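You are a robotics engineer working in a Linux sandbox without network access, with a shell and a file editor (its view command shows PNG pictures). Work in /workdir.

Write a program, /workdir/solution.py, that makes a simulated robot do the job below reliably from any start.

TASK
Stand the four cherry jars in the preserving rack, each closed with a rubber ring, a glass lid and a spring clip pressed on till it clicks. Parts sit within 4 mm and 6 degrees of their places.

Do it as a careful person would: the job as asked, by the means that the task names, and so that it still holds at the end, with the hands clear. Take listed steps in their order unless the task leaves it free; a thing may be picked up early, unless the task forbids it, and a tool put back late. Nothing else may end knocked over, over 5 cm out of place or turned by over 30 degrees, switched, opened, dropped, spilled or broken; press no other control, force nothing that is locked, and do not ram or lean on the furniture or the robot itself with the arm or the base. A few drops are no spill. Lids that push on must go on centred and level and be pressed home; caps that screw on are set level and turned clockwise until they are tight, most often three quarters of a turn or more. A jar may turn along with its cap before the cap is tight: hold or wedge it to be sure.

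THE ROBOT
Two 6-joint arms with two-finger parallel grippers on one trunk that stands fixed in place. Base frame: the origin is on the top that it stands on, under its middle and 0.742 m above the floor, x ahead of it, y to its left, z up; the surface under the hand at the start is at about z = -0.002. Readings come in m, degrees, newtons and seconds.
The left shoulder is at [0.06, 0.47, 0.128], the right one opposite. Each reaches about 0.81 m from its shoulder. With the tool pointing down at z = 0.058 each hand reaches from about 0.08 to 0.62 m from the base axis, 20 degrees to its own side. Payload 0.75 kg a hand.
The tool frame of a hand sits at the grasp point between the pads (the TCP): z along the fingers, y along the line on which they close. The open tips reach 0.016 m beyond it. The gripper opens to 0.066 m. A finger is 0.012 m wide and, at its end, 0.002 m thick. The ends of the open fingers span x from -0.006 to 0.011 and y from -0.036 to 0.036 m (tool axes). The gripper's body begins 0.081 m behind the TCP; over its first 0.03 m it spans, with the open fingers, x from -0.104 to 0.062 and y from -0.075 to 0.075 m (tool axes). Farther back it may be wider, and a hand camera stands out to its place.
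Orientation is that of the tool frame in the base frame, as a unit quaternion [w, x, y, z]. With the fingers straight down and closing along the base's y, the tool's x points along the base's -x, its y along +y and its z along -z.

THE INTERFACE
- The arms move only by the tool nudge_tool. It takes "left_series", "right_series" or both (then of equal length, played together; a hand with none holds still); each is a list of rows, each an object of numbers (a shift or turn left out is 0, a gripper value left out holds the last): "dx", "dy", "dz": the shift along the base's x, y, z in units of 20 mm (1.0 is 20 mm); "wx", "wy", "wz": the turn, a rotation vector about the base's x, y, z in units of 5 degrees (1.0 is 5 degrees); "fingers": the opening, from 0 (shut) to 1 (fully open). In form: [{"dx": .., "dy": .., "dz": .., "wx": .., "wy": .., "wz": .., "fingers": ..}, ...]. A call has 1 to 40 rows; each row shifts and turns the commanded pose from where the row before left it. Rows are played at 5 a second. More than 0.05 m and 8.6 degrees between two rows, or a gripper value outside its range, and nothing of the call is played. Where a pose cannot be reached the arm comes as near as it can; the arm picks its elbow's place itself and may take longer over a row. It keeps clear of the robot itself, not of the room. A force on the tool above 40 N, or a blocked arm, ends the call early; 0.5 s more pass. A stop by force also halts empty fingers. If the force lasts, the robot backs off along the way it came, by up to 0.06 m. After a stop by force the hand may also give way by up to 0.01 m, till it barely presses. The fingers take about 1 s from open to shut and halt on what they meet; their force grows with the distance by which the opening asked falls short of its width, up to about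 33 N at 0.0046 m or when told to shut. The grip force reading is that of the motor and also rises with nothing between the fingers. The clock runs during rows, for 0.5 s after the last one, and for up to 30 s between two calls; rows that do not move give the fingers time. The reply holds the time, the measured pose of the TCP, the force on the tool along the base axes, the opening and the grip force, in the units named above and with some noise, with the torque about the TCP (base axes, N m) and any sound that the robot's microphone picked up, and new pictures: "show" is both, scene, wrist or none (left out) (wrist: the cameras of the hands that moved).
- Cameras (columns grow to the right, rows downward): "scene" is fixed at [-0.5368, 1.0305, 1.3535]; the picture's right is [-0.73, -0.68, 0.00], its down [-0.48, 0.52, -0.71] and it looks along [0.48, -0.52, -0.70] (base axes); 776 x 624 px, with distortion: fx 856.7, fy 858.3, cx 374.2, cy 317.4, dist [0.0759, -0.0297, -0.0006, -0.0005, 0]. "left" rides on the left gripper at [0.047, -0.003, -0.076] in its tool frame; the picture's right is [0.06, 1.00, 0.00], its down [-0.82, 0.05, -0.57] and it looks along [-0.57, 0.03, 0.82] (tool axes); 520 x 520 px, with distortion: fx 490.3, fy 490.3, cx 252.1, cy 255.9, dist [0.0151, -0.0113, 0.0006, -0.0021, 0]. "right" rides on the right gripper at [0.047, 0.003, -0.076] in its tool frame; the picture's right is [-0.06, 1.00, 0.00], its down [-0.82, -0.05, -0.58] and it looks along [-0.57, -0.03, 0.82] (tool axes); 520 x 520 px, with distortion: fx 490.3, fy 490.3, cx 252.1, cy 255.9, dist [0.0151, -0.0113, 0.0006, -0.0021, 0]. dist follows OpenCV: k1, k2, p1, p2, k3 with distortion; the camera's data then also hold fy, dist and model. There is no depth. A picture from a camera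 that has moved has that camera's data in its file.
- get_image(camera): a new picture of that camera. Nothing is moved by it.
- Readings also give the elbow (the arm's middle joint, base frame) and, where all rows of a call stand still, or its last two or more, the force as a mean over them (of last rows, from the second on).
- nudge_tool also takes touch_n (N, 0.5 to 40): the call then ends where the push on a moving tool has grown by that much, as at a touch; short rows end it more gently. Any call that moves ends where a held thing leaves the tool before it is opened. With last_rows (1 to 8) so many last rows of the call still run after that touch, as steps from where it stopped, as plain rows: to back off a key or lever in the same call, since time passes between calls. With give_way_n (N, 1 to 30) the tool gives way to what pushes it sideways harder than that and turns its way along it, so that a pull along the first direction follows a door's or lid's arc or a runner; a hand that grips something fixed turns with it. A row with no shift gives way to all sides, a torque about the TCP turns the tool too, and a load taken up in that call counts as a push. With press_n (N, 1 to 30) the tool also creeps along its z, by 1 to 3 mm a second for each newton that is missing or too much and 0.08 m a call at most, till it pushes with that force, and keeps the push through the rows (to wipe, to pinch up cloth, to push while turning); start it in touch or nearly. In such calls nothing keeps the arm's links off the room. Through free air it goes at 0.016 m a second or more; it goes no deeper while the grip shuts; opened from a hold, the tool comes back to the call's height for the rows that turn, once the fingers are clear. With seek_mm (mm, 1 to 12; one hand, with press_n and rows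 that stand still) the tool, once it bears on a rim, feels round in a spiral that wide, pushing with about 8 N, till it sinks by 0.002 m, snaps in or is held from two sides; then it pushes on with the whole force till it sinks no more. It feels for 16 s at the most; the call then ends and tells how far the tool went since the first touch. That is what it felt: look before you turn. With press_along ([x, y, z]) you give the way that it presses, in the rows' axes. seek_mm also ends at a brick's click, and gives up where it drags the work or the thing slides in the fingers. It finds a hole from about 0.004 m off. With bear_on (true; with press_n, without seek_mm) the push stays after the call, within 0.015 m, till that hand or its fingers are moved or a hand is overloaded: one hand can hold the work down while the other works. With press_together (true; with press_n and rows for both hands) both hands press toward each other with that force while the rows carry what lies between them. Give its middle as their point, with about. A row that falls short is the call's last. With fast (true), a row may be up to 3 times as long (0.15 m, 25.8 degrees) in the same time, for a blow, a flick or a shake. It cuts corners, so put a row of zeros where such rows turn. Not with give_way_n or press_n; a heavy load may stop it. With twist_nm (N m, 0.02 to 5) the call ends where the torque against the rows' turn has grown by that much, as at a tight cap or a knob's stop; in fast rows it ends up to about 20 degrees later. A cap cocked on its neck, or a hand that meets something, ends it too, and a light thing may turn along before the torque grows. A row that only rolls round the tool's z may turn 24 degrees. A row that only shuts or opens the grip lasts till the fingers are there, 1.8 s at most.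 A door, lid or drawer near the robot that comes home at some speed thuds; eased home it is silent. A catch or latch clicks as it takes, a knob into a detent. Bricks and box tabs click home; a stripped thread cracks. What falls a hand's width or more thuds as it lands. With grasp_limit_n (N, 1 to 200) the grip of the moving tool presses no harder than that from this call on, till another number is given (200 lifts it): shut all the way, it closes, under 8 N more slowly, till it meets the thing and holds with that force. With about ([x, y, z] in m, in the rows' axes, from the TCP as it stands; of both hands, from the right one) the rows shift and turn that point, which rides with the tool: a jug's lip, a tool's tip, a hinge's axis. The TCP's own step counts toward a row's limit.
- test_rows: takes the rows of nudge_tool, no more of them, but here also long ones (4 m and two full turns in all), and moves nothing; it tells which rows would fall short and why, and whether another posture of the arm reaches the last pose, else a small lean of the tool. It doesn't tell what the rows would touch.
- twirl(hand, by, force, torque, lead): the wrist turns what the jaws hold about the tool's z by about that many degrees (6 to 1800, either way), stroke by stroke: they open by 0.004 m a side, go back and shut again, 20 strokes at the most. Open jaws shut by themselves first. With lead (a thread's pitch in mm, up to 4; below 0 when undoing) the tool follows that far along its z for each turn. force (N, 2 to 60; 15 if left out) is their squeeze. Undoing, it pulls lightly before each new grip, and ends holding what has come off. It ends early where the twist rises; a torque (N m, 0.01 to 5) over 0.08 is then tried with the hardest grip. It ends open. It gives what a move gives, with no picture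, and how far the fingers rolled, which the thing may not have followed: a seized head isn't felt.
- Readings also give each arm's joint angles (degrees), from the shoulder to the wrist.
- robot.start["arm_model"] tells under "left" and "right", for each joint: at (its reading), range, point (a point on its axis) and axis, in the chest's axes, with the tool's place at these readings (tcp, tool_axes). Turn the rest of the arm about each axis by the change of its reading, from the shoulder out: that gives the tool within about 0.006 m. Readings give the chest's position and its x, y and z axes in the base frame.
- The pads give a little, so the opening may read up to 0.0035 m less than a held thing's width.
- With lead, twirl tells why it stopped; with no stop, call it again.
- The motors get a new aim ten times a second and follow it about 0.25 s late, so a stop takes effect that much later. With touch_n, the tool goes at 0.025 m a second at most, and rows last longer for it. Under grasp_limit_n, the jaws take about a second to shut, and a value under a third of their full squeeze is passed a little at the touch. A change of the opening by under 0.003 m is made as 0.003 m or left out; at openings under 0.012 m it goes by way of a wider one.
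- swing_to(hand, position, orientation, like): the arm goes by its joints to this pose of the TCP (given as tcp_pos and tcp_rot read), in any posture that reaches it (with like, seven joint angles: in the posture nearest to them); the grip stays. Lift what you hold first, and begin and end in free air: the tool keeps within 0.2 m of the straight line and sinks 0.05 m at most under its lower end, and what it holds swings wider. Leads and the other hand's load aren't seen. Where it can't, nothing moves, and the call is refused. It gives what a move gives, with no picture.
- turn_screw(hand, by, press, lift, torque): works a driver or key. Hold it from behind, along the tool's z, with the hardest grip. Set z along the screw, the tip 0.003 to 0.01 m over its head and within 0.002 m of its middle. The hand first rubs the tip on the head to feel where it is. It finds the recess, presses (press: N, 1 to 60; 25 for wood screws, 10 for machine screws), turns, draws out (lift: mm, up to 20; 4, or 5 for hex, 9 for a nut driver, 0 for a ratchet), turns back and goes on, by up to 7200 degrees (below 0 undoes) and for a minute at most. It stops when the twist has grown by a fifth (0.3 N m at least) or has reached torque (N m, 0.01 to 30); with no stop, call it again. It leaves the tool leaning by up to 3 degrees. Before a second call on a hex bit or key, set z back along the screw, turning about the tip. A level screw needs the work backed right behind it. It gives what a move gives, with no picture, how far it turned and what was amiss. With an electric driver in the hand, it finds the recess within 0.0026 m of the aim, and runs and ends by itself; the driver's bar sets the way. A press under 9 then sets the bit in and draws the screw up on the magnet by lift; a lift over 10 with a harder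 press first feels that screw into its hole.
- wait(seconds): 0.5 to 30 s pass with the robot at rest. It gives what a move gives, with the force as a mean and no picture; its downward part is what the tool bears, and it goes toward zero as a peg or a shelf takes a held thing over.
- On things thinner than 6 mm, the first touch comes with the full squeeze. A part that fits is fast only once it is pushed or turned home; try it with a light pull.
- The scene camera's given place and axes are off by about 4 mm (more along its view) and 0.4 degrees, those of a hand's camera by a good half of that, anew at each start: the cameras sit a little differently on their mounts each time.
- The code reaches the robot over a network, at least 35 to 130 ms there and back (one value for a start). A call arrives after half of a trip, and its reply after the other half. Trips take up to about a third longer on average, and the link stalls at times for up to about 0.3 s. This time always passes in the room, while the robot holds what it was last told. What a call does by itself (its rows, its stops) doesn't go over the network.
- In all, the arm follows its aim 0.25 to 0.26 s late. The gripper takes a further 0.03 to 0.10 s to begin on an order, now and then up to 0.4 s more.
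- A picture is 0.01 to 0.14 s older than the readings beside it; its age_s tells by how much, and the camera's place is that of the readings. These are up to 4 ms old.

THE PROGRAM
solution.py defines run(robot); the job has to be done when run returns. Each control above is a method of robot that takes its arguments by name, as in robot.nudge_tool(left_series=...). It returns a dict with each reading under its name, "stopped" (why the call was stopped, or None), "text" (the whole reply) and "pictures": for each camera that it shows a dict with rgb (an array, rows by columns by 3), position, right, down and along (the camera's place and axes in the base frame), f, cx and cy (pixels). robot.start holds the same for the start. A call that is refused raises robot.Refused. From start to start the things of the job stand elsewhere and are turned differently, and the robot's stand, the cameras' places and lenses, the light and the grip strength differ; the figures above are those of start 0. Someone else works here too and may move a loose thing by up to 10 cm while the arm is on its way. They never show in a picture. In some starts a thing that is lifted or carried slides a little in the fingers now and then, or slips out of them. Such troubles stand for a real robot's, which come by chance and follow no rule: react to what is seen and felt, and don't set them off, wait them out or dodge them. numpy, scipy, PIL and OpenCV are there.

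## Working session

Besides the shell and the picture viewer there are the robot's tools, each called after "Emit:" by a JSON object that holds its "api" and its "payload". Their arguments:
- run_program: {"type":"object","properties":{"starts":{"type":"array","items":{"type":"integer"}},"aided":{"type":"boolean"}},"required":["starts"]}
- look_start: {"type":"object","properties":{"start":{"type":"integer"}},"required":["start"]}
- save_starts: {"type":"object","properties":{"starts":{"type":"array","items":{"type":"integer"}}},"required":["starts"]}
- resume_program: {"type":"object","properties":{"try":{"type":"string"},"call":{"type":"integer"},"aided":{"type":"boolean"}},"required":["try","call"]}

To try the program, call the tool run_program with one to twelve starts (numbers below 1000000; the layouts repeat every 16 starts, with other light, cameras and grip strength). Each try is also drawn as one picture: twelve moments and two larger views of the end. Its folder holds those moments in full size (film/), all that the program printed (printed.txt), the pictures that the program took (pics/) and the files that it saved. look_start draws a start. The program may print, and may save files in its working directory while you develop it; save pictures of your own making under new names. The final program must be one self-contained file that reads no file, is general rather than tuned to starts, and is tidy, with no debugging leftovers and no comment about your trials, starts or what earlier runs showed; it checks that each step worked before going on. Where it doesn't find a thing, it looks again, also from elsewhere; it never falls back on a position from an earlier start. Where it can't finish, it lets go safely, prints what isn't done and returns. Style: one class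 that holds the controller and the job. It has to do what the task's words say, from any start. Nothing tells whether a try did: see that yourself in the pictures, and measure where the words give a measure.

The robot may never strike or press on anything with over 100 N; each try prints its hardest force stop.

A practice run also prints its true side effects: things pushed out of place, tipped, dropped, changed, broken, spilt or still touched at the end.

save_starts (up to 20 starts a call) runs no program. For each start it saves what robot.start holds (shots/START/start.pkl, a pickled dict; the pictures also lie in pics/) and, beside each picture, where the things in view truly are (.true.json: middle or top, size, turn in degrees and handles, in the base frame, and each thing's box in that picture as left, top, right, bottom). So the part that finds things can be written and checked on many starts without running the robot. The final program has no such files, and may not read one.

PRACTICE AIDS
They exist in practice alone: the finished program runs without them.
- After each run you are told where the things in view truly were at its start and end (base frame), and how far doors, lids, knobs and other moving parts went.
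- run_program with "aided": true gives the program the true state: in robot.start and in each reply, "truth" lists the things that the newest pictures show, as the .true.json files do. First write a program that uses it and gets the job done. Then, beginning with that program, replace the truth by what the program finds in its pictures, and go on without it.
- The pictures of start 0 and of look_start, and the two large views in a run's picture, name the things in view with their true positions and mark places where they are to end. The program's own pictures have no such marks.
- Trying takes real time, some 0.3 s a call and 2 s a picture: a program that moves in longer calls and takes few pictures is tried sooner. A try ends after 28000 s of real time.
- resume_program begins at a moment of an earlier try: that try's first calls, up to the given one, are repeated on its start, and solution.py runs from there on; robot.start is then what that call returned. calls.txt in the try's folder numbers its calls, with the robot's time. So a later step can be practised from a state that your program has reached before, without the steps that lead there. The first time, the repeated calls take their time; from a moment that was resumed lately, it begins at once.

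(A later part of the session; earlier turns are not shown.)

```bash
cd /workdir && sed -n 330,630p src/m_ctl.py; cat src/z_run.py
```

```text
        return pose((*below[:2, 3], height), self.rack[:3, :3]) @ turned(z=90)

    def inspect(self, hand):
        """Measures the top part of each stack; one that does not sit right counts as loose again."""
        doubtful = [stack for stack in self.stacks if stack.parts]
        for distance in (0.25, 0.22):
            views = self.close_views(hand, apply(self.rack, 0.055 * UP), distance)
            self.track_rack(views)
            doubtful = [stack for stack in doubtful if not self.sits_right(stack, views)]
            if not doubtful:
                break
        self.inspector = hand
        for stack in doubtful:
            stack.parts.pop().rank, stack.clicked = -9, False
        if doubtful:
            raise RuntimeError("a part does not sit in its place")

    def sits_right(self, stack, views):
        part = stack.parts.pop()
        kind, seat = part.kind, self.seat(stack)
        stack.parts.append(part)
        part.pose, share = refine(kind.outline, views, seat, (4, 4, 3, 4, 4, 8), 12)
        score = share * likeness(kind, views, part.pose)[0]
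        beside, above, turn = misplacement(kind, part.pose, seat)
        self.note("sits", kind.name, share=share, score=score, off=(beside, above, turn), frame=part.pose)
        return score > kind.least / 3 and beside < 3.5 and abs(above) < 3 and turn < 5

    # ------------------------------------------------------------ planning a move

    def best_turn(self, hand, kind, grip, frame, posts):
        """Of the poses that are the same for a part, the one easiest for a grip, and its cost."""
        options, best = [], (np.inf, frame)
        for turn in kind.turns:
            tool = frame @ turn @ grip.pose
            if tool[2, 2] < -0.3 and abs(tool[2, 1]) < 0.6:
                options.append((grip.cost + (tool[2, 1] / 0.12) ** 2 + 5 * (1 + tool[2, 2]), frame @ turn, tool))
        for cost, way, tool in sorted(options, key=itemgetter(0)):
            if cost < best[0]:
                cost += self.strain(hand, [tool, tool @ BACK, raised(tool, 0.03)], grip.opening, posts)
            if cost < best[0]:
                tips = apply(tool, finger_points(grip.opening))
                cost += min(max((self.level(tips) - tips[:, 2]).max(), 0) / 0.001, 13)
                best = min(best, (cost, way), key=itemgetter(0))
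        return best

    def plan(self, part, seat, chance):
        """The hand, grip and pick pose of the next move, and the pose on a spot that it leads to,
        or None if it leads straight to the seat."""
        kind, ways, posts = part.kind, list(product(HANDS, part.kind.grips)), self.posts(part.pose, seat)

        def costs(frames):
            table = np.array([[self.best_turn(hand, kind, grip, frame, posts)[0] for hand, grip in ways]
                              for frame in frames]).reshape(-1, len(ways))
            return table + chance * CHANCE.random(table.shape)

        goals = [None]
        picks, places = costs([part.pose]), costs([seat]) + [0 if grip.seats else np.inf for _, grip in ways]
        if (picks + places).min() > DETOUR + chance:
            goals += [pose(spot) @ stance for spot in self.spots(part.pose) for stance in stances(kind.rests, 30)]
            places = np.vstack([places, costs(goals[1:])])
        ahead = np.r_[0, np.full(len(goals) - 1, np.inf)][:, None]
        for _ in range(3):
            ahead[1:, 0] = DETOUR + (places[1:] + (places + ahead).min(0)).min(1)
        totals = picks + places + ahead
        if not np.isfinite(totals.min()):
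            self.hemmed.append(part.pose)
            raise RuntimeError(f"a {kind.name} cannot be reached")
        goal, way = np.unravel_index(totals.argmin(), totals.shape)
        hand, grip = ways[way]
        self.note("plan", kind.name, hand, way % len(kind.grips), cost=(picks[0, way], places[goal, way], ahead[goal, 0]), goals=len(goals), frame=seat if goal == 0 else goals[goal])
        return hand, grip, self.best_turn(hand, kind, grip, part.pose, posts)[1], goals[goal]

    # ------------------------------------------------------------ handling

    def creep(self, hand, goal, tolerance=0.001):
        """Goes slowly to a pose nearby, and tells how far above it the tool came to rest."""
        self.line(hand, goal, 0.005)
        self.settle(hand, goal, tolerance)
        return (self.tool(hand) - goal)[2, 3]

    def holds(self, hand):
        return abs(self.gap(hand) - self.arms[hand].grip.width) < 0.004

    def take(self, hand, part, grip):
        arm, kind = self.arms[hand], part.kind
        self.free_hand(hand)
        self.travel(hand, part.pose @ grip.pose @ BACK)
        frame, share = fit_outline(kind.outline, [self.look(hand)], part.pose, (2, 2, 0.2, 0.2, 0.2, 1), reaches=(4, 3, 2, 2, 2))
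        self.note("pre", share=share, step=difference(part.pose, frame))
        if share < 0.08 or apart(frame, part.pose) > 0.004:
            raise RuntimeError(f"the {kind.name} has been moved")
        part.pose, goal = frame, frame @ grip.pose
        if grip.opening < OPEN:
            self.fingers(hand, grip.opening)
        self.creep(hand, goal @ pose((0, 0, -0.016)), 0.0015)
        if self.creep(hand, goal) > 0.004:
            raise RuntimeError(f"the fingers do not get round the {kind.name}")
        self.fingers(hand, grip.shut, grip.force)
        arm.grip, arm.origin = grip, self.tool(hand)
        if not self.holds(hand):
            raise RuntimeError(f"the {kind.name} is not between the fingers")
        meant = inverse(grip.pose)
        arm.held = moved(meant, difference(meant, inverse(arm.origin) @ part.pose) * (1, 0, 1, 0, 1, 0))
        arm.part, arm.load = part, 1.3 * (kind is JAR)
        self.line(hand, raised(arm.origin, 0.028), 0.005)

    def check_hold(self, hand, views):
        """Measures how the part lies in the fingers, in which it may have slid or swung."""
        arm, kind = self.arms[hand], self.arms[hand].part.kind
        views = [Record(**{**vars(view), "pose": inverse(self.tool(hand)) @ view.pose}) for view in views]
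        steady, steady_share = fit_outline(kind.outline, views, arm.held, (1, 0.5, 0.5, 0.3, 0.3, 0.3))
        slid, share = max((refine(kind.outline, views, turned(y=swing) @ arm.held, (5, 0.5, 5, 1, 10, 1), 5)
                           for swing in (0, 0, 0, 15, -15, 30, -30)), key=itemgetter(1))
        self.note("held", kind.name, share=share, step=difference(arm.held, slid), before=steady_share, step0=difference(arm.held, steady)[:3], frame=self.tool(hand) @ slid)
        if not self.holds(hand) or kind is RING and max(share, steady_share) < 0.15:
            arm.part, self.astray = None, True
            raise RuntimeError(f"the {kind.name} has slipped out")
        if share > 0.1:
            arm.held = slid if share > 1.25 * steady_share else steady

    def let_go(self, hand):
        arm = self.arms[hand]
        arm.part.pose = raised(self.tool(hand) @ arm.held, -arm.part.kind.drop / 1000)
        self.fingers(hand, arm.grip.opening)
        arm.part, arm.load = None, 0.0
        self.line(hand, self.tool(hand) @ BACK)

    def bring(self, hand, target, hover):
        """Carries the held part to over a target, and gives the target as it suits the grip."""
        arm = self.arms[hand]
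        cost, target = self.best_turn(hand, arm.part.kind, arm.grip, target, self.posts(target))
        if not np.isfinite(cost):
            raise RuntimeError(f"the place for the {arm.part.kind.name} cannot be reached")
        self.travel(hand, raised(target, hover + 0.008) @ inverse(arm.held))
        views = [self.look(hand), self.look(OTHER[hand])]
        self.check_hold(hand, views[:1] + in_sight(views[1:], target))
        return target, views[1:]

    def set_down(self, hand, target):
        arm = self.arms[hand]
        target, _ = self.bring(hand, raised(target, arm.part.kind.drop / 1000), 0.012)
        self.creep(hand, target @ inverse(arm.held))
        self.let_go(hand)

    def put_on(self, hand, stack):
        """Lowers the held part into its seat, and tries again a little aside where it catches."""
        arm, kind = self.arms[hand], self.arms[hand].part.kind
        for attempt in range(4):
            target, overview = self.bring(hand, self.seat(stack), kind.hover / 1000)
            if self.rack_has_moved(overview):
                continue
            tips = apply(inverse(arm.held), finger_points(arm.grip.width))[:, 2].min()
            aside = CHANCE.normal(0, 0.0006 * attempt, 2)
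            goal = pose((*aside, max(kind.ledge / 1000 - tips, kind.drop / 1000))) @ target @ inverse(arm.held)
            self.creep(hand, raised(goal, kind.hover / 1000 - 0.003))
            if self.creep(hand, goal, 0.0012) < 0.003:
                stack.parts.append(arm.part)
                return self.let_go(hand)
            self.line(hand, raised(goal, kind.hover / 1000 + 0.008))
        raise RuntimeError(f"the {kind.name} does not go into its place")

    def rack_has_moved(self, views):
        """Follows the rack only if these distant views show that it has clearly been moved."""
        known, poses = self.rack, [part.pose for part in self.parts]
        if self.track_rack(views) > 0.005:
            return True
        self.rack = known
        for part, frame in zip(self.parts, poses):
            part.pose = frame
        return False

    def press(self, stack):
        """Pushes on the clip's middle with shut fingertips, harder and harder until it clicks."""
        top = apply(stack.parts[-1].pose, 0.0114 * UP)
        posts, options = self.posts(pose(top)), []
        for hand, yaw, lean in product(HANDS, range(0, 360, 15), (0, 10, 20, 30)):
            tool = downward(top, yaw, lean) @ pose(-PAD - (0.004 * (lean > 0), 0, 0))
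            cost = self.strain(hand, [tool, raised(tool, 0.03)], 0, posts) + (lean / 12) ** 2
            options.append((cost + 2 * self.arms[hand].parked, hand, tool))
        _, hand, goal = min(options, key=itemgetter(0))
        self.park(OTHER[hand])
        self.fingers(hand, 0)
        self.travel(hand, raised(goal, 0.025))
        self.creep(hand, raised(goal, 0.008))
        self.line(hand, goal, 0.003)
        for push in range(8, 41, 4):
            self.arms[hand].load = -push
            self.line(hand, goal)
            self.note("push", push, self.heard, step=difference(goal, self.tool(hand)), force=self.state[hand + "_contact_force"])
            if self.heard and push >= 16:
                break
        self.arms[hand].load, stack.clicked = 0.0, self.heard
        self.line(hand, goal)
        self.line(hand, raised(goal, 0.06))
        self.inspect(hand)
        if not stack.clicked:
            stack.parts.pop().rank = -9
            raise RuntimeError("a clip does not click")

    def recover(self):
        """Puts back what is still held, and draws the hands clear."""
        for hand, arm in self.arms.items():
            if arm.parked:
                continue
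            arm.load, arm.trim = max(arm.load, 0), np.zeros(6)
            if arm.part and self.holds(hand):
                self.line(hand, raised(self.tool(hand), 0.02))
                self.travel(hand, raised(arm.origin, 0.03))
                self.creep(hand, arm.origin, 0.002)
                self.let_go(hand)
            else:
                self.astray |= arm.part is not None
                arm.part, arm.load = None, 0.0
                self.fingers(hand, self.gap(hand) + 0.016)
                if self.tool(hand)[2, 3] < self.table() + 0.11:
                    self.line(hand, self.tool(hand) @ BACK)

    # ------------------------------------------------------------ the job

    def nearer_hand(self, frame):
        return min(HANDS, key=lambda hand: apart(frame, pose(self.arms[hand].shoulder)))

    def make_room(self, hand, part):
        """Sets the nearest other loose part aside."""
        others = [other for kind in KINDS for other in self.loose(kind) if other is not part]
        other = min(others, key=lambda other: apart(other.pose, part.pose), default=None)
        if other and apart(other.pose, part.pose) < 0.09:
            self.locate(hand, other)
            for spot in [spot for spot in self.spots(other.pose) if apart(pose(spot), part.pose) > 0.1][:1]:
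                aside = pose(spot) @ stances(other.kind.rests, 30)[0]
                hand, grip, other.pose, between = self.plan(other, aside, 0)
                self.take(hand, other, grip)
                self.set_down(hand, aside if between is None else between)

    def advance(self, stack):
        """Makes one move toward the next part of a stack."""
        if len(stack.parts) == len(KINDS):
            return self.press(stack)
        kind = KINDS[len(stack.parts)]
        if self.astray or not self.loose(kind):
            self.survey()
        if not self.loose(kind):
            raise RuntimeError(f"no {kind.name} is to be seen")
        part = min(self.loose(kind), key=lambda part: part.rank)
        part.rank = max(part.rank, -0.5) + 1
        hand = self.nearer_hand(part.pose)
        if self.inspector != hand:
            self.inspect(hand)
        if any(apart(part.pose, frame) < 0.02 for frame in self.hemmed):
            self.make_room(hand, part)
        self.locate(hand, part)
        hand, grip, part.pose, spot = self.plan(part, self.seat(stack), stack.failures)
        self.take(hand, part, grip)
        if spot is None:
            self.heard, self.inspector = False, None
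            self.put_on(hand, stack)
            self.inspect(hand)
            stack.failures = 0
        else:
            self.set_down(hand, spot)
            part.rank = -1

    def next_stack(self):
        """Of the stacks that lag behind, the one farthest from where its next part lies."""
        def order(stack):
            level = len(stack.parts) % len(KINDS)
            sources = [part.pose for part in self.loose(KINDS[level])]
            shoulders = [pose(self.arms[self.nearer_hand(source)].shoulder) for source in sources]
            return len(stack.parts) < len(KINDS), level, -sum(apart(self.rack @ stack.collar, at) for at in shoulders)

        return min((stack for stack in self.stacks if not stack.clicked and stack.failures < 8), key=order, default=None)

    def attempt(self, step, *arguments):
        """Runs a step, and tells whether it went well."""
        try:
            step(*arguments)
        except (RuntimeError, self.robot.Refused) as trouble:
            print(f"{self.state['time']:.0f} s: {trouble}")
            self.note("TROUBLE", trouble)
            return False
        return True

    def work(self):
        if any(self.attempt(self.calibrate) for _ in range(2)):
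            self.attempt(self.survey)
            for _ in range(90):
                stack = self.next_stack()
                if stack is None:
                    break
                if not self.attempt(self.advance, stack):
                    stack.failures += 1
                    any(self.attempt(self.recover) for _ in range(3))
        for hand in HANDS:
            self.attempt(self.park, hand)
        for number, stack in enumerate(self.stacks, 1):
            lacking = [kind.name for kind in KINDS[len(stack.parts):]] + ["the click"]
            print(f"Jar {number}: " + ("closed" if stack.clicked else "NOT DONE, it lacks " + ", ".join(lacking)))


def run(robot):
    Preserver(robot).work()
```

```bash
cd /workdir && cat src/a_geom.py src/b_view.py
```

```text
"""Stands four cherry jars in the preserving rack and closes each with ring, lid and clip."""

from itertools import product
from operator import itemgetter
from types import SimpleNamespace as Record

import cv2
import numpy as np
from scipy import ndimage
from scipy.spatial import cKDTree
from scipy.spatial.transform import Rotation

HANDS = ("left", "right")
OTHER = {"left": "right", "right": "left"}
SIDE = {"left": 1, "right": -1}
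UP = np.array([0.0, 0.0, 1.0])
CHANCE = np.random.default_rng(0)


# ---------------------------------------------------------------- poses (4 x 4, m and degrees)

def pose(position=(0, 0, 0), turn=(0, 0, 0)):
    """A pose from a position and a rotation vector or matrix."""
    turn = np.asarray(turn, float)
    result = np.eye(4)
    result[:3, :3] = turn if turn.ndim == 2 else cv2.Rodrigues(np.radians(turn))[0]
    result[:3, 3] = position
    return result


def turned(x=0.0, y=0.0, z=0.0):
    return pose(turn=(x, y, z))


def inverse(frame):
    return pose(-frame[:3, 3] @ frame[:3, :3], frame[:3, :3].T)


def apply(frame, points):
    return np.asarray(points) @ frame[:3, :3].T + frame[:3, 3]


def turn_between(start, end):
    """The rotation vector, in the outer axes, that takes one orientation to another."""
    return Rotation.from_matrix(end[:3, :3] @ start[:3, :3].T).as_rotvec(degrees=True)


def moved(frame, step):
    """A pose shifted along (mm) and turned about (degrees) the outer axes."""
    return pose(frame[:3, 3] + step[:3] / 1000, (pose(turn=step[3:]) @ frame)[:3, :3])


def difference(start, end):
    """The step that `moved` needs to get from one pose to another."""
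    return np.r_[(end - start)[:3, 3] * 1000, turn_between(start, end)]


def blend(start, end, share):
    return moved(start, share * difference(start, end))


def length(vectors):
    return np.linalg.norm(vectors, axis=-1)


def unit(vectors):
    return np.asarray(vectors) / np.maximum(length(vectors), 1e-12)[..., None]


def apart(first, second):
    """The level distance between two poses."""
    return length((first - second)[:2, 3])


def angle(first, second):
    return np.degrees(np.arccos(np.clip(unit(first) @ unit(second), -1, 1)))


def descend(misfit, values, rounds, outlier=3.0, trusted=0):
    """Gauss-Newton; misfits past the first `trusted` count less once they exceed `outlier`."""
    for _ in range(rounds):
        misses = misfit(values)
        slopes = np.column_stack([misfit(values + nudge) - misses
                                  for nudge in np.eye(len(values)) * 1e-3]) * 1e3
        weights = 1 / (1 + (misses / outlier) ** 2)
        weights[:trusted] = 1
        normal = slopes.T * weights
        values = values - np.linalg.solve(normal @ slopes + 1e-6 * np.eye(len(values)), normal @ misses)
    return values


def box_points(*spans, step=20):
    """Points that fill a box whose spans are given in mm."""
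    return np.array(list(product(*(np.linspace(low, high, int(np.ceil((high - low) / step)) + 1)
                                   for low, high in spans)))) / 1000


def downward(position, yaw=0.0, lean=0.0):
    """A tool pointing down whose camera faces `yaw`; `lean` swings the tips that way."""
    return pose(position, (0, 0, yaw)) @ turned(y=180 - lean)


# ---------------------------------------------------------------- arm model

def make_arm(model, chest):
    """Link lengths and joint ranges from the robot's own description; no errors known yet."""
    points = np.array(model["point"]) + chest
    upper = points[3] - points[1]
    return Record(
        shoulder=points[1],
        links=(length(upper), length(points[5] - points[3]), length(model["tcp"] + chest - points[5])),
        crank=90 - angle(upper, np.cross(model["axis"][1], UP)) - model["at"][1],
        limits=np.delete(model["range"], 2, axis=0),
        errors=np.zeros(len(ERROR_SPREAD)))


SOFTNESS = np.array([0.0, 0.203, 0.117, 0.8, 0.5, 0.0])
PLAY = np.array([0.15, 0.70, 0.22, 0.12, 0.19, 0.16])
PLAY_PER_NM = 0.06
# Joint offsets, base shift (mm) and tilt, camera shift (mm) and turn.
ERROR_SPREAD = np.array([1.5] * 6 + [2.5] * 3 + [0.4] * 2 + [2.0] * 3 + [0.3] * 3)


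def link_frames(arm, joints):
    """Poses of the upper arm, forearm, wrist and tool."""
    waist, shoulder, elbow, roll, pitch, twist = joints
    upper = pose(arm.shoulder, (0, 0, waist)) @ turned(y=shoulder + arm.crank)
    fore = upper @ pose((0, 0, arm.links[0]), (0, elbow - arm.crank, 0))
    wrist = fore @ pose((0, 0, arm.links[1]), (0, 0, roll)) @ turned(y=pitch)
    return upper, fore, wrist, wrist @ pose((0, 0, arm.links[2]), (0, 0, twist))


def tool_pose(arm, joints):
    return link_frames(arm, joints)[3]


def joints_for(arm, tool):
    """Elbow-up joint angles for a tool pose; the elbow comes out straight if it is too far."""
    upper, fore, hand = arm.links
    wrist = tool[:3, 3] - hand * tool[:3, 2] - arm.shoulder
    span = np.clip(length(wrist), 0.02, upper + fore - 1e-9)
    waist = np.degrees(np.arctan2(wrist[1], wrist[0]))
    slope = angle(wrist, UP)
    first = slope - np.degrees(np.arccos((upper ** 2 + span ** 2 - fore ** 2) / (2 * upper * span)))
    second = slope + np.degrees(np.arccos((fore ** 2 + span ** 2 - upper ** 2) / (2 * fore * span)))
    rest = turned(y=-second) @ turned(z=-waist) @ tool
    last = np.degrees([np.arctan2(rest[1, 2], rest[0, 2]), np.arccos(np.clip(rest[2, 2], -1, 1)),
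                       np.arctan2(rest[2, 1], -rest[2, 0])])
    return np.array([waist, first - arm.crank, second - first + arm.crank, *last])


def joint_torques(arm, joints, loads):
    """Joint torques from loads, each (link, point on the link, force in the base axes)."""
    frames = link_frames(arm, joints)
    upper, fore, wrist, tool = frames
    axes = np.array([UP, upper[:3, 1], fore[:3, 1], fore[:3, 2], wrist[:3, 1], tool[:3, 2]])
    pivots = np.array([frame[:3, 3] for frame in (upper, upper, fore, wrist, wrist, wrist)])
    torques = np.zeros(6)
    for link, point, force in loads:
        moments = np.cross(apply(frames[link], point) - pivots, force)
        count = (2, 4, 5, 6)[link]
        torques[:count] += (axes * moments).sum(1)[:count]
    return torques


def weight_torques(arm, joints, load=0.0):
    return joint_torques(arm, joints, [
        (0, (0, 0, 0.2), -7.8 * UP), (1, (0, 0, 0.15), -7.4 * UP),
        (3, (-0.012, 0, -0.11), -7.4 * UP), (3, (0, 0, 0), -load * UP)])


def base_error(arm):
    return pose(arm.shoulder + arm.errors[6:9] / 1000, (*arm.errors[9:11], 0)) @ pose(-arm.shoulder)


def true_tool(arm, joints):
    """Where the tool really is at these joint readings."""
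    return base_error(arm) @ tool_pose(arm, joints + arm.errors[:6])


def readings_for(arm, tool):
    """The joint readings at which the tool really has this pose."""
    return joints_for(arm, inverse(base_error(arm)) @ tool) - arm.errors[:6]


def joint_room(arm, tool):
    """Degrees to the nearest joint end, straight elbow or straight wrist."""
    joints = readings_for(arm, tool)
    bend = joints[2] + min(arm.errors[2], 0) - arm.crank
    return min(*(joints - arm.limits[:, 0]), *(arm.limits[:, 1] - joints), (bend - 10) / 2, joints[4] - 12)


def lead_pose(arm, joints, sense, load=0.0):
    """The command at which soft joints with friction, moving in `sense`, get to `joints`."""
    torques = weight_torques(arm, joints, load)
    return tool_pose(arm, joints - SOFTNESS * torques + sense * (PLAY + PLAY_PER_NM * abs(torques)))


# ---------------------------------------------------------------- pictures

def make_view(picture):
    """An undistorted picture with its lens and the camera pose that the robot reports."""
    lens = np.array([[picture["f"], 0, picture["cx"]],
                     [0, picture.get("fy", picture["f"]), picture["cy"]], [0, 0, 1]])
    axes = np.column_stack([picture["right"], picture["down"], picture["along"]])
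    rgb = cv2.undistort(np.ascontiguousarray(picture["rgb"], np.uint8), lens,
                        np.array(picture.get("dist", np.zeros(5)), float))
    return Record(rgb=rgb, lens=lens,
                  pose=pose(picture["position"], Rotation.from_matrix(axes).as_matrix()))


def true_camera(arm, joints, camera):
    """Where a hand camera that is reported at `camera` really is."""
    mount = inverse(tool_pose(arm, joints)) @ camera
    return true_tool(arm, joints) @ mount @ pose(arm.errors[11:14] / 1000, arm.errors[14:])


def project(view, points):
    seen = apply(inverse(view.pose), points) @ view.lens.T
    return seen[..., :2] / np.maximum(seen[..., 2:], 1e-3)


def rays(view, pixels):
    flat = (np.asarray(pixels, float) - view.lens[:2, 2]) / view.lens[[0, 1], [0, 1]]
    return unit(flat @ view.pose[:3, :2].T + view.pose[:3, 2])


def on_level(view, pixels, height):
    """The points at a given height that lie behind these pixels."""
    along = rays(view, pixels)
    return view.pose[:3, 3] + along * (height - view.pose[2, 3]) / np.minimum(along[..., 2:], -0.05)


def sample(image, pixels, outside=0):
    pixels = np.asarray(pixels, np.float32)
    grid = pixels if pixels.ndim == 3 else pixels[None]
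    values = cv2.remap(image, grid, None, cv2.INTER_LINEAR, borderValue=(outside,) * 3)
    return values if pixels.ndim == 3 else values[0]


def level_grid(middle, half, step):
    """A square of points on a level plane; columns run along x and rows along y."""
    ticks = np.arange(-half, half, step)
    return np.stack([*np.meshgrid(ticks, ticks), np.zeros((len(ticks),) * 2)], -1) + middle


def wood_votes(view, grid):
    """For a grid of points: 1 where the colour of the boards shows, -1 where another does, else 0."""
    pixels = project(view, grid)
    red, green, blue = np.log(sample(cv2.blur(view.rgb, (5, 5)), pixels) + 6.0).transpose(2, 0, 1)
    seen = sample(view.free, pixels) * (length(grid - view.pose[:3, 3]) < 0.5)
    return seen * np.where((green - blue > 0.28) & (abs(red - green - 0.28) < 0.28), 1, -1)


# ---------------------------------------------------------------- the rack and its holes

HOLE_PITCH = 0.076 / 6
COLLAR_OFFSET = 0.043


def dark_dots(view, middle, half=0.15, step=0.0005):
    """Places of hole-sized dark dots on the level plane round `middle`."""
    grid = level_grid(middle, half, step)
    grey = np.log(sample(view.rgb.astype(np.float32).mean(2), project(view, grid)) + 8)
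    size = 2.6
    smooth = cv2.GaussianBlur(grey, (0, 0), size)
    xx, yy, xy = (cv2.Sobel(smooth, -1, *order) * size ** 2 / 4 for order in ((2, 0), (0, 2), (1, 1)))
    both = xx + yy
    weaker = both / 2 - np.hypot((xx - yy) / 2, xy)
    peaks = (weaker == ndimage.maximum_filter(weaker, 9)) & (weaker > 0.05) & (weaker > 0.383 * both)
    row, column = np.array(np.nonzero(peaks[1:-1, 1:-1])) + 1
    dots = grid[row, column]
    for axis, (down, right) in enumerate(((0, 1), (1, 0))):
        after, before = both[row + down, column + right], both[row - down, column - right]
        bend = np.maximum(2 * both[row, column] - after - before, 1e-6)
        dots[:, axis] += step * np.clip((after - before) / (2 * bend), -1, 1)
    return dots


def is_hole(cells):
    from_collar = length(np.abs(cells) * HOLE_PITCH - COLLAR_OFFSET)
    ring = (cells ** 2).sum(-1)
    return (ring > 0) & (ring <= 45) & ((from_collar < 0.025) | (from_collar > 0.031))


def grow_lattice(dots):
    """Which of the dots lie on one square lattice, and their cells on it."""
    pairs = cKDTree(dots).query_pairs(1.2 * HOLE_PITCH, output_type="ndarray")
    steps = dots[pairs[:, 0]] - dots[pairs[:, 1]]
    full = length(steps) > 0.82 * HOLE_PITCH
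    best = np.zeros(len(dots), bool), dots
    if full.sum() < 8:
        return best
    turn = np.angle(np.exp(4j * np.arctan2(steps[full, 1], steps[full, 0])).sum(), deg=True) / 4
    axes = turned(z=turn)[:2, :2] / np.median(length(steps[full]))
    flat = np.column_stack([dots, np.ones(len(dots))])
    for seed in np.argsort(-np.bincount(pairs[full].ravel()))[:8]:
        cells = (dots - dots[seed]) @ axes
        for radius in (2.3, 3.5, 5, 8, 14, 14):
            on = (length(cells - cells.round()) < (0.22 if radius < 10 else 0.1)) & (length(cells) < radius)
            if on.sum() < 5:
                break
            warp = cv2.findHomography(dots[on], cells[on].round())[0] if radius > 4 and on.sum() > 15 else None
            if warp is None:
                cells = flat @ np.linalg.lstsq(flat[on], cells[on].round(), rcond=None)[0]
            else:
                cells = cv2.perspectiveTransform(dots[None], warp)[0]
        if on.sum() == len(np.unique(cells[on].round(), axis=0)) > best[0].sum():
            best = on, cells.round()
    return best


def plate_pose(view, cells, pixels, guess):
    """The rack's pose from matched holes, and how many of them agree with it."""
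    points = np.column_stack([cells * HOLE_PITCH, np.zeros(len(cells))])
    start = inverse(view.pose) @ guess
    turn, shift = cv2.Rodrigues(start[:3, :3])[0], start[:3, 3:].copy()
    for _ in range(3):
        if len(points) < 6:
            return guess, 0
        _, turn, shift = cv2.solvePnP(points, pixels, view.lens, None, turn, shift, True)
        misses = length(cv2.projectPoints(points, turn, shift, view.lens, None)[0][:, 0] - pixels)
        keep = misses < max(2.5 * np.median(misses), 0.2)
        points, pixels = points[keep], pixels[keep]
    return view.pose @ pose(shift.ravel(), np.degrees(turn.ravel())), int((misses < 0.6).sum())


def find_rack(view, middle):
    """The pose of the rack's plate, with x most nearly ahead, if its holes show near `middle`."""
    dots = dark_dots(view, middle)
    if len(dots) < 20:
        return None
    on, cells = grow_lattice(dots[:, :2])
    if on.sum() < 20:
        return None
    dots, cells = dots[on], cells[on]
    second, first = sorted((is_hole(cells + shift).sum(), shift)
                           for shift in product(range(-7, 8), repeat=2))[-2:]
    cells = cells + first[1]
    flat = np.column_stack([cells, np.ones(len(cells))])
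    ahead, _, centre = np.linalg.lstsq(flat, dots, rcond=None)[0]
    guess = pose(centre, (0, 0, np.degrees(np.arctan2(ahead[1], ahead[0]))))
    real = is_hole(cells)
    found, count = plate_pose(view, cells[real], project(view, dots[real]), guess)
    if count < 18 or angle(found[:3, 2], UP) > 12:
        return None
    return Record(pose=found, sure=count >= 35 and first[0] - second[0] >= 4)
```

```bash
cd /workdir && cat src/c_fit.py; cat exp/dbg.py exp/j1.py exp/k1.py mkres.py build.sh lg
```

```text
# ---------------------------------------------------------------- outlines fitted to pictures

FINGER = np.array([(-1, 0, 16), (9, 0, 16), (-1, 3, 16), (9, 3, 16), (-22, 0, -50), (23, 0, -50),
                   (23, 32, -50), (-30, 0, -80), (20, 0, -70), (20, 80, -60), (-40, 80, -80)]) / 1000


def edge_keys(pixels, normals):
    """Places and directions of edges as points whose distance counts both."""
    x, y = normals.T
    return np.column_stack([pixels, 5 * (x * x - y * y), 10 * x * y])


def find_edges(view):
    """Adds the picture's sharp edges, and where it is not hidden by the fingers."""
    free = np.zeros(view.rgb.shape[:2], np.uint8)
    free[1:-1, 1:-1] = 1
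    for side in (1, -1):
        corners = project(view, apply(view.tool, (FINGER + (0, view.gap / 2, 0)) * (1, side, 1)))
        cv2.fillConvexPoly(free, cv2.convexHull(corners.astype(np.int32)), 0)
    view.free = cv2.erode(free, np.ones((9, 9), np.uint8))
    channels = np.sqrt(view.rgb + np.float32(10)) @ np.float32([[1, 1.5, 0.8], [1, -1.5, 0.8], [1, 0, -1.6]])
    smooth = cv2.GaussianBlur(channels, (0, 0), 1.0)
    dx, dy = cv2.Scharr(smooth, -1, 1, 0), cv2.Scharr(smooth, -1, 0, 1)
    doubled = np.dstack([(dx * dx - dy * dy).sum(2), 2 * (dx * dy).sum(2)])
    strength = np.sqrt(length(doubled))
    doubled = cv2.GaussianBlur(doubled, (0, 0), 1.2)
    turn = np.arctan2(doubled[..., 1], doubled[..., 0]) / 2
    normals = np.dstack([np.cos(turn), np.sin(turn)])
    pixels = np.indices(turn.shape)[::-1].transpose(1, 2, 0)
    after, before, beyond, short = (sample(strength, pixels + k * normals) for k in (1, -1, 3.5, -3.5))
    sharp = strength - 1.3 * np.minimum(beyond, short) > 1.5 * np.percentile(strength, 35)
    keep = (strength > after) & (strength >= before) & sharp & (view.free > 0)
    _, labels, stats, _ = cv2.connectedComponentsWithStats(keep.astype(np.uint8))
    keep &= stats[labels, cv2.CC_STAT_AREA] >= 7
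    shift = (after - before) / (2 * np.maximum(2 * strength - after - before, 1e-6))
    view.edges, view.normals = (pixels + normals * shift[..., None])[keep], normals[keep]
    view.tree, view.maps = cKDTree(edge_keys(view.edges, view.normals)), {}


def round_shape(middle, rims, walls=()):
    """The outline of a round part as a function of the eye's place, from measures in mm.

    A rim is (radius, height, side, face): it shows where the wall on that side of it, or the
    face that looks that way, is turned to the eye. A wall is (radius, height) of both its ends.
    The part's origin lies at the height `middle`.
    """
    turns = np.linspace(0, 2 * np.pi, 48, endpoint=False)
    out = np.tile(np.column_stack([np.cos(turns), np.sin(turns), 0 * turns]), (len(rims), 1))
    radius, height, side, face = np.repeat(rims, len(turns), axis=0).T
    points, tangents = (radius[:, None] * out + (height[:, None] - middle) * UP) / 1000, np.cross(UP, out)
    levels = [np.linspace(wall[:2], wall[2:], int((wall[3] - wall[1]) / 3) + 1) for wall in walls]
    radii, heights = (np.vstack(levels + [np.zeros((0, 2))]) - (0, middle)).T / 1000

    def outline(eye):
        shows = (side * ((eye - points) * out).sum(1) > 0) | (face * (eye[2] - points[:, 2]) >= 0)
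        aside = np.arccos(np.minimum(radii / (length(eye[:2]) + 1e-9), 1))
        spots = np.r_[radii * np.exp(1j * aside), radii * np.exp(-1j * aside)] * np.exp(
            1j * np.arctan2(eye[1], eye[0]))
        flanks = np.column_stack([spots.real, spots.imag, np.tile(heights, 2)])[np.tile(aside, 2) > 0.9]
        return np.vstack([points[shows], flanks]), np.vstack([tangents[shows], 0 * flanks + UP])

    return outline


def strip_shape(half_profile, width, thickness):
    """The outline of a bent strip; its middle line lies in x and z, mirrored about x = 0 (mm)."""
    line = np.vstack([np.array(half_profile)[::-1] * (-1, 1), half_profile]) / 1000
    line = np.insert(line, 1, 0, axis=1)
    runs, across = np.diff(line, axis=0), np.array([0, width / 2000, 0])
    faces = unit(np.cross(runs, across))
    points, tangents, skins, rims = [], [], [], []
    for start, run, face in zip(line, runs, faces):
        count = int(round(length(run) / 0.003))
        for step, side, skin in product(range(count), (1, -1), (1, -1)):
            points.append(start + run * (step + 0.5) / count + side * across + skin * face * thickness / 2000)
            tangents.append(unit(run))
            skins.append(skin * face)
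            rims.append(side * across)
    for corner, share in product((0, 1, 2, 3, -4, -3, -2, -1), np.linspace(-0.7, 0.7, 4)):
        face = faces[corner] * np.sign(faces[corner] @ line[corner])
        points.append(line[corner] + share * across + face * thickness / 2000)
        tangents.append(unit(across))
        skins.append(face)
        rims.append(-face if corner in (0, -1) else UP)
    points, tangents, skins, rims = map(np.array, (points, tangents, skins, rims))

    def outline(eye):
        sight = eye - points
        share = ((line[:-1] * faces).sum(1) - points @ faces.T) / (sight @ faces.T + 1e-12)
        hits = points[:, None] + share[..., None] * sight[:, None] - line[:-1]
        along = (hits * runs).sum(2) / (runs ** 2).sum(1)
        hidden = ((share > 0) & (abs(along - 0.5) < 0.5) & (abs(hits[..., 1]) < across[1])).any(1)
        shows = ~hidden & (((sight * skins).sum(1) > 0) | ((sight * rims).sum(1) > 0))
        return points[shows], tangents[shows]

    return outline


def match_outline(outline, view, frame):
    """For the outline's points in view: pixels off the nearest edge, across it and in all, and
    how the first changes as the part shifts (per mm) and turns (per degree) in the base axes."""
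    points, tangents = outline(apply(inverse(frame), view.pose[:3, 3]))
    points, tangents = apply(frame, points), tangents @ frame[:3, :3].T
    pixels = project(view, points)
    shows = sample(view.free, pixels) > 0
    points, tangents, pixels = points[shows], tangents[shows], pixels[shows]
    sight = points - view.pose[:3, 3]
    planes = np.cross(sight, tangents)
    normals = planes @ view.pose[:3, :2]
    slopes = planes * (view.lens[0, 0] / (length(normals) * (sight @ view.pose[:3, 2]) + 1e-12))[:, None]
    normals = unit(normals)
    distances, nearest = view.tree.query(edge_keys(pixels, normals), distance_upper_bound=30)
    offsets = ((np.vstack([view.edges, (0, 0)])[nearest] - pixels) * normals).sum(1)
    return offsets, distances, np.hstack([slopes / 1000, np.radians(np.cross(points - frame[:3, 3], slopes))])


def fit_outline(outline, views, frame, spread, start=None, reaches=(8, 6, 4, 3, 2, 2, 1.5, 1.5, 1, 1)):
    """The pose near `frame` at which the outline lies on edges, and the share of it that does.

    `spread` tells how far it may be from `frame`, in mm along and degrees about the base axes.
    The share is low where the edges met all run one way.
    """
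    found, stiffness = frame if start is None else start, 10 / np.square(spread)
    for reach in reaches:
        offsets, distances, slopes = map(np.concatenate, zip(*(match_outline(outline, view, found)
                                                               for view in views)))
        pull = slopes.T / (1 + (distances / reach) ** 2) ** 2
        astray = difference(frame, found)
        step = np.linalg.solve(pull @ slopes + np.diag(stiffness * reach), pull @ offsets - stiffness * reach * astray)
        found = moved(found, step)
    facing = unit(slopes[:, :2])
    met, whole = (np.linalg.det(facing.T * weights @ facing) for weights in (np.exp(-(distances / 1.6) ** 2), 1))
    return found, np.sqrt(abs(met) / max(whole, (15 * len(views)) ** 2))


def refine(outline, views, frame, spread, tries=24):
    """Like fit_outline, but the best of many fits from jolted poses."""
    best = fit_outline(outline, views, frame, spread)
    for jolt in CHANCE.normal(0, 0.5, (tries, 6)) * spread:
        start = moved(best[0], jolt)
        best = max(best, fit_outline(outline, views, frame, spread, start), key=itemgetter(1))
    return best


def joined_shape(pieces):
    """The outline of several shapes, each given with its pose in the whole."""
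    def outline(eye):
        found = [(frame, *shape(apply(inverse(frame), eye))) for shape, frame in pieces]
        return (np.vstack([apply(frame, points) for frame, points, _ in found]),
                np.vstack([tangents @ frame[:3, :3].T for frame, _, tangents in found]))

    return outline


def card_outline(eye):
    """The foot and the sides of the leaning instruction card."""
    across, slope, share = np.array([0, 1, 0]), np.array([0.5, 0, 0.866]), np.linspace(0, 1, 30)[:, None]
    points = [(share - 0.5) * 0.42 * across] + [share * 0.16 * slope + side * across for side in (0.21, -0.21)]
    return np.vstack(points), np.repeat([across, slope, slope], len(share), axis=0)


DIRECTIONS = 12
RED, ORANGE, GREEN, FREE = range(DIRECTIONS, DIRECTIONS + 4)


def direction(normals):
    return np.arctan2(normals[:, 1], normals[:, 0]) / np.pi * DIRECTIONS


def evidence(view, longest):
    """Half-size maps of how near an edge of each direction lies, of the tints and of the free part.

    Straight edges that would be over `longest` metres long on the table are left out.
    """
    if longest not in view.maps:
        free = view.free[::2, ::2]
        blank = np.ones((DIRECTIONS, *free.shape), np.uint8)
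        column, row = (view.edges.T / 2 + 0.5).astype(int)
        for rounding in (np.floor, np.ceil):
            blank[rounding(direction(view.normals)).astype(int) % DIRECTIONS, row, column] = 0
        lines = cv2.HoughLinesP(1 - blank.min(0), 1, np.pi / 360, 30, maxLineGap=2,
                                minLineLength=longest * view.lens[0, 0] / view.pose[2, 3] / 2)
        for x0, y0, x1, y1 in [] if lines is None else lines[:, 0].tolist():
            for plane in direction(np.array([[y1 - y0, x0 - x1]])).round().astype(int) + (-1, 0, 1):
                cv2.line(blank[plane % DIRECTIONS], (x0, y0), (x1, y1), 1, 2)
        slack = np.clip(0.8 / view.pose[2, 3], 2.2, 5)
        near = np.exp(-(np.array([cv2.distanceTransform(plane, cv2.DIST_L2, 3) for plane in blank]) / slack) ** 2)
        near -= 0.8 * cv2.blur(near.mean(0), (7, 7))
        red, green, blue = np.log(cv2.blur(view.rgb, (3, 3))[::2, ::2] + 6.0).transpose(2, 0, 1)
        tints = [(red - green > 0.6) & (green - blue < 0.3 * (red - green)),
                 (red - green > 0.38) & (green - blue > 0.15) & (red > 4.5),
                 (2 * green - red - blue > 0.1) & (red - blue < 0.32)]
        view.maps[longest] = np.float32([*near, *tints, free]) * free
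    return view.maps[longest]


def tally(kind, view, frame, shifts):
    """For each shift of a pose: edge evidence, outline points in view, tinted points, those in view."""
    maps = evidence(view, kind.longest)
    points, tangents = kind.outline(apply(inverse(frame), view.pose[:3, 3]))
    points = apply(frame, np.vstack([points, kind.tinted])) - view.pose[:3, 3]
    count = len(tangents)
    normals = np.cross(points[:count], tangents @ frame[:3, :3].T) @ view.pose[:3, :2]
    planes = np.r_[direction(normals).round() % DIRECTIONS, [kind.tint] * len(kind.tinted)].astype(int)
    lens = view.lens @ view.pose[:3, :3].T
    seen = np.float32(lens @ points.T)[:, :, None] + np.float32(lens @ shifts.T)[:, None]
    column, row = (seen[:2] / np.maximum(2 * seen[2], 1e-3) + 0.5).astype(np.int32)
    cells = row.clip(0, maps.shape[1] - 1) * maps.shape[2] + column.clip(0, maps.shape[2] - 1)
    found, free = maps.take(cells + planes[:, None] * maps[0].size), maps[FREE].take(cells)
    return np.array([found[:count].sum(0), free[:count].sum(0), found[count:].sum(0), free[count:].sum(0)])


def in_sight(views, frame, radius=0.02):
    """The views that show most of a place from near enough."""
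    points = frame[:3, 3] + radius * np.vstack([np.eye(3), -np.eye(3)])
    return [view for view in views if length((view.pose - frame)[:3, 3]) < 0.56
            and sample(view.free, project(view, points)).sum() >= 4]


def likeness(kind, views, frame, shifts=np.zeros((1, 3))):
    """How well edges and tint suit a part at each shift of a pose."""
    edges, count, tinted, patches = sum(tally(kind, view, frame, shifts) for view in views)
    return edges / (count + 25) * np.minimum(0.15 + 1.7 * (tinted + 0.01) / (patches + 0.01), 1)


def candidates(kind, views, places):
    """Rough poses of a kind of part within 4 cm of places on the table, likeliest first."""
    shifts, found = level_grid((0, 0, 0), 0.04, 0.004).reshape(-1, 3) + (0.002, 0.002, 0), []
    for place in places:
        seeing = in_sight(views, pose(place + 0.015 * UP))
        for stance in stances(kind.rests, kind.step) if seeing else ():
            scores = likeness(kind, seeing, pose(place) @ stance, shifts)
            for _ in range(2):
                best = scores.argmax()
                found.append((scores[best], pose(place + shifts[best]) @ stance))
                scores[length(shifts - shifts[best]) < 0.03] = 0
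    return sorted(found, key=itemgetter(0), reverse=True)


import os, sys, time, pickle, threading, traceback
np.set_printoptions(precision=4, suppress=True, linewidth=160)
def watchdog(sec):
    def die():
        print('WATCHDOG',flush=True); os._exit(1)
    t=threading.Timer(sec,die); t.daemon=True; t.start()
def ps(T): return '(%.1f %.1f %.1f'%tuple(T[:3,3]*1000)+' t%.1f'%angle(T[:3,2],UP)+' y%.0f)'%np.degrees(np.arctan2(T[1,0],T[0,0]))
def fmt(v):
    if isinstance(v,(int,bool,str)): return str(v)
    v=np.asarray(v,float)
    return ps(v) if v.ndim==2 else '%.2f'%v if v.ndim==0 else '['+' '.join(('%.1f'%a).replace('-0.0','0').replace('0.0','0') if abs(a)<0.05 else '%.1f'%a for a in v)+']'
class Counted:
    def __init__(s,r): s.r=r; s.n=0; s.start=r.start; s.Refused=r.Refused; s.truth=[]; s.last=None
    def __getattr__(s,k):
        def f(**a):
            s.n+=1; o=getattr(s.r,k)(**a)
            if k=='get_image': s.truth=(o.get('truth') or [])+(s.truth if s.last==k else [])
            s.last=k
            return o
        return f
class Dbg(Preserver):
    def __init__(s,robot): s.metas=[]; s.plays=[]; s.troubles=0; s.fresh=False; s.seen=[]; super().__init__(Counted(robot))
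    def log(s,*a):
        with open('log.txt','a') as f: print('%4.0f'%s.state['time'],'c%d v%d'%(s.robot.n,len(s.metas)),*a,file=f)
    def true(s,name,T):
        c=[t for t in s.robot.truth if t['name'].endswith(name)]
        if not c: return ''
        t=min(c,key=lambda t:length(T[:3,3]-t['centre']))
        return 'TRUE d%s t%d y%d'%(fmt((T[:3,3]-t['centre'])*1000),t['tilt'],t['yaw'])
    def note(s,*a,**k): s.log(*a,*['%s=%s'%(n,fmt(v)) for n,v in k.items()],s.true(a[1],k['frame']) if a[0] in('locate','sits','held') else '')
    def look(s,hand):
        v=super().look(hand); arm=s.arms[hand]
        d={k:getattr(v,k) for k in ('lens','pose','reported','joints','hand','tool','gap')}
        s.metas.append(Record(tag=sys._getframe(1).f_code.co_name+'/'+sys._getframe(2).f_code.co_name,rack=s.rack,card=s.card,truth=s.robot.truth,call=s.robot.n,
            held=(arm.part.kind.name,arm.held) if arm.part else None,parts=[(p.kind.name,p.pose) for p in s.parts],stacks=[[p.pose for p in k.parts] for k in s.stacks],**d))
        if len(s.metas)%10==0: s.dump()
        return v
    def dump(s): pickle.dump(s.metas,open('views.pkl','wb')); pickle.dump(s.plays,open('plays.pkl','wb'))
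    def follow(s,hand,path):
        q0=s.joints(hand); super().follow(hand,path); a=s.arms[hand]
        s.plays.append(Record(hand=hand,before=q0,wanted=path[-1],joints=s.joints(hand),command=joints_for(a,a.command),sense=a.sense,load=a.load,trim=a.trim.copy(),call=s.robot.n,
            force=s.state[hand+'_contact_force'],tag='/'.join(sys._getframe(k).f_code.co_name for k in (1,2,3))))
    def play(s,hand,rows,**o):
        try: super().play(hand,rows,**o)
        finally:
            extra=[l for l in s.state['text'].split('\n') if not l.startswith(('left_','right_','chest','time','left joints allow','right joints allow'))]
            if extra: s.log('  TEXT',hand,sys._getframe(3).f_code.co_name,sys._getframe(4).f_code.co_name,ps(s.tool(hand)),extra)
    def creep(s,hand,goal,*a):
        n=s.robot.n; r=super().creep(hand,goal,*a); s.log('  creep',sys._getframe(1).f_code.co_name,s.robot.n-n,fmt(difference(goal,s.tool(hand))[:3]),'F',fmt(s.state[hand+'_contact_force'])); return r
    def fingers(s,hand,gap,*a):
        T=s.tool(hand); super().fingers(hand,gap,*a); n=sys._getframe(1).f_code.co_name
        if n=='let_go' or gap==0: s.log('  fingers',n,'%.1f'%(s.gap(hand)*1000),s.state[hand+'_finger_force'],fmt(difference(T,s.tool(hand))[:3]))
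    def fit_errors(s,sightings):
        r=super().fit_errors(sightings); s.log('cal',len(sightings),r,ps(s.rack))
        pickle.dump(({h:Record(**{k:getattr(a,k) for k in('shoulder','links','crank','limits','errors')}) for h,a in s.arms.items()},s.rack),open('cal.pkl','wb')); return r
    def attempt(s,step,*a):
        if (s.state['time']>LIMIT or s.troubles>=TROUBLES) and step.__name__ !='park' and not(step.__name__=='recover' and s.fresh): return False
        ok=super().attempt(step,*a); s.troubles+=not ok; s.fresh=not ok; return ok
TROUBLES=99
LIMIT=1800; TROUBLES=5
def run(robot):
    watchdog(3000); s=Dbg(robot)
    try: s.work()
    except Exception: traceback.print_exc(file=sys.stdout)
    s.dump(); print('cpu',round(time.process_time()),os.getcwd())
LIMIT=1e9
def soft(s,f,*a):
    for k in range(2):
        try:
            f(*a); return ''
        except RuntimeError as e:
            s.stops+='S'; s.sync('right')
def G(s,h):
    r='%.1f/%.1f%s'%(s.gap(h)*1000,s.state[h+'_finger_force'],s.stops); s.stops=''; return r
def seen(s,h,held):
    v=s.look(h); F,sh=max((refine(RING.outline,[v],v.tool@pose((0,0,z))@held,(4,4,4,10,10,1),6) for z in (0,.005,.01)),key=itemgetter(1)); d=difference(held,inverse(v.tool)@F)
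    return sh,d,'| %s %.2f %s'%(G(s,h),sh,fmt(d[[0,2,3,4]]))
def run(robot):
    watchdog(1200); s=resumed(robot); s.note=lambda *a,**k:0; log=s.log; s.log=lambda *a:0; s.stops=''
    h='left'; part=min(s.loose(JAR),key=lambda p:p.rank); s.locate(h,part)
    c,P=s.best_turn(h,JAR,JAR.grips[6],part.pose,s.posts(part.pose)); s.travel(h,P@JAR.grips[6].pose@BACK)
    for depth in (6,11,14,17,21,26,32,6):
        g=P@grips((0,0,24.5),depth,(0,),57,1)[0].pose; s.creep(h,g); s.fingers(h,0,15); a=G(s,h); s.fingers(h,0,4); log('jar',depth,a,G(s,h)); s.fingers(h,OPEN)
    s.line(h,g@BACK); s.park(h); h='right'
    rings=sorted(s.loose(RING),key=lambda p:p.rank)
    T=[(13,0,56.2),(13,24,56.2),(13,24,56.6),(13,0,56.6),(13,16,55.8),(13,16,56.9)]
    for n,(depth,lean,gap) in enumerate(T):
        part=rings[n%4]
        grip=grips((0,0,0),depth,(lean,),57,1)[0]
        c,P=s.best_turn(h,RING,grip,pose(part.pose[:3,3],(0,0,CHANCE.uniform(0,15))),s.posts(part.pose))
        s.travel(h,P@grip.pose@BACK); P,sh=refine(RING.outline,[s.look(h)],P,(3,3,.2,.1,.1,.1),6)
        if sh<0.3: log('bad',n%4); continue
        g=P@grip.pose; s.creep(h,g@pose((0,0,-.022))); s.creep(h,g); out=[]
        soft(s,s.fingers,h,gap/1000,1); out.append(G(s,h))
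        g=s.tool(h); held=inverse(g)@P; out.append('d%.1f'%(16-held[2,3]*1000))
        for k in (5,12,30,90):
            soft(s,s.line,h,raised(g,0.001*k),0.005 if k<50 else 0.02); sh,d,t=seen(s,h,held); out.append(t)
        log('v%d'%len(s.metas),depth,lean,gap,'yaw%.0f'%np.degrees(np.arctan2(g[1,1],g[0,1])),*out)
        if sh>0.15:
            soft(s,s.creep,h,raised(g,0.025)); soft(s,s.line,h,raised(g,0.003+d[2]/1000))
        soft(s,s.fingers,h,OPEN); s.line(h,raised(g,0.05))
    s.dump()
# usage: mkres.py RUN VIEW exp/file.py  -> builds solution.py with resumed(robot) holding the state at that view
import sys,pickle,base64,subprocess
run,n,f=sys.argv[1:]; d=f'/workdir/runs/{run}'
m=pickle.load(open(d+'/views.pkl','rb'))[int(n)]; arms,_=pickle.load(open(d+'/cal.pkl','rb')); m.truth=None
b=base64.b64encode(pickle.dumps((arms,m))).decode()
open('/workdir/exp/_r.py','w').write('''
import base64
def resumed(robot):
    s=Dbg(robot); s.state=robot.wait(seconds=0.5); arms,m=pickle.loads(base64.b64decode("%s"))
    s.rack,s.card=m.rack,m.card; K={k.name:k for k in KINDS}
    s.parts=[Record(kind=K[n],pose=T,rank=apart(T,s.rack)) for n,T in m.parts]
    for k,ps_ in zip(s.stacks,m.stacks): k.parts=[p for T in ps_ for p in s.parts if np.array_equal(p.pose,T)]; k.clicked=len(k.parts)==4
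    s.stands=[Record(kind=STAND,pose=pose(p.pose[:3,3])) for p in s.loose(RING)]; s.surveys=1; s.astray=False
    for h,a in s.arms.items():
        a.__dict__.update(arms[h].__dict__); a.command=lead_pose(a,s.joints(h),a.sense); a.parked=h!=m.hand
    pickle.dump((arms,s.rack),open('cal.pkl','wb'))
    return s
'''%b+open(f).read())
subprocess.run(['/workdir/build.sh','exp/_r.py']); print('call',m.call,m.tag)
#!/bin/bash
# no arg: final build (note lines stripped); with arg: debug build
cd /workdir
if [ -n "$1" ]; then cat src/[a-y]_*.py exp/dbg.py "$1" > solution.py; else cat src/[a-z]_*.py | grep -v '^ *self\.note(' > solution.py; fi
python3 -m py_compile solution.py
#!/bin/bash
# lg RUN FROM TO [extra grep -v]
awk -v a=$2 -v b=$3 '$1>=a && $1<=b' /workdir/runs/$1/log.txt | grep -v "rack share\|sits jar\|survey \|${4:-zzzz}" | sed 's/; the commanded.*//; s/frame=//; s/share=/s/; s/score=/sc/; s/  */ /g' | cut -c1-${W:-170}
```

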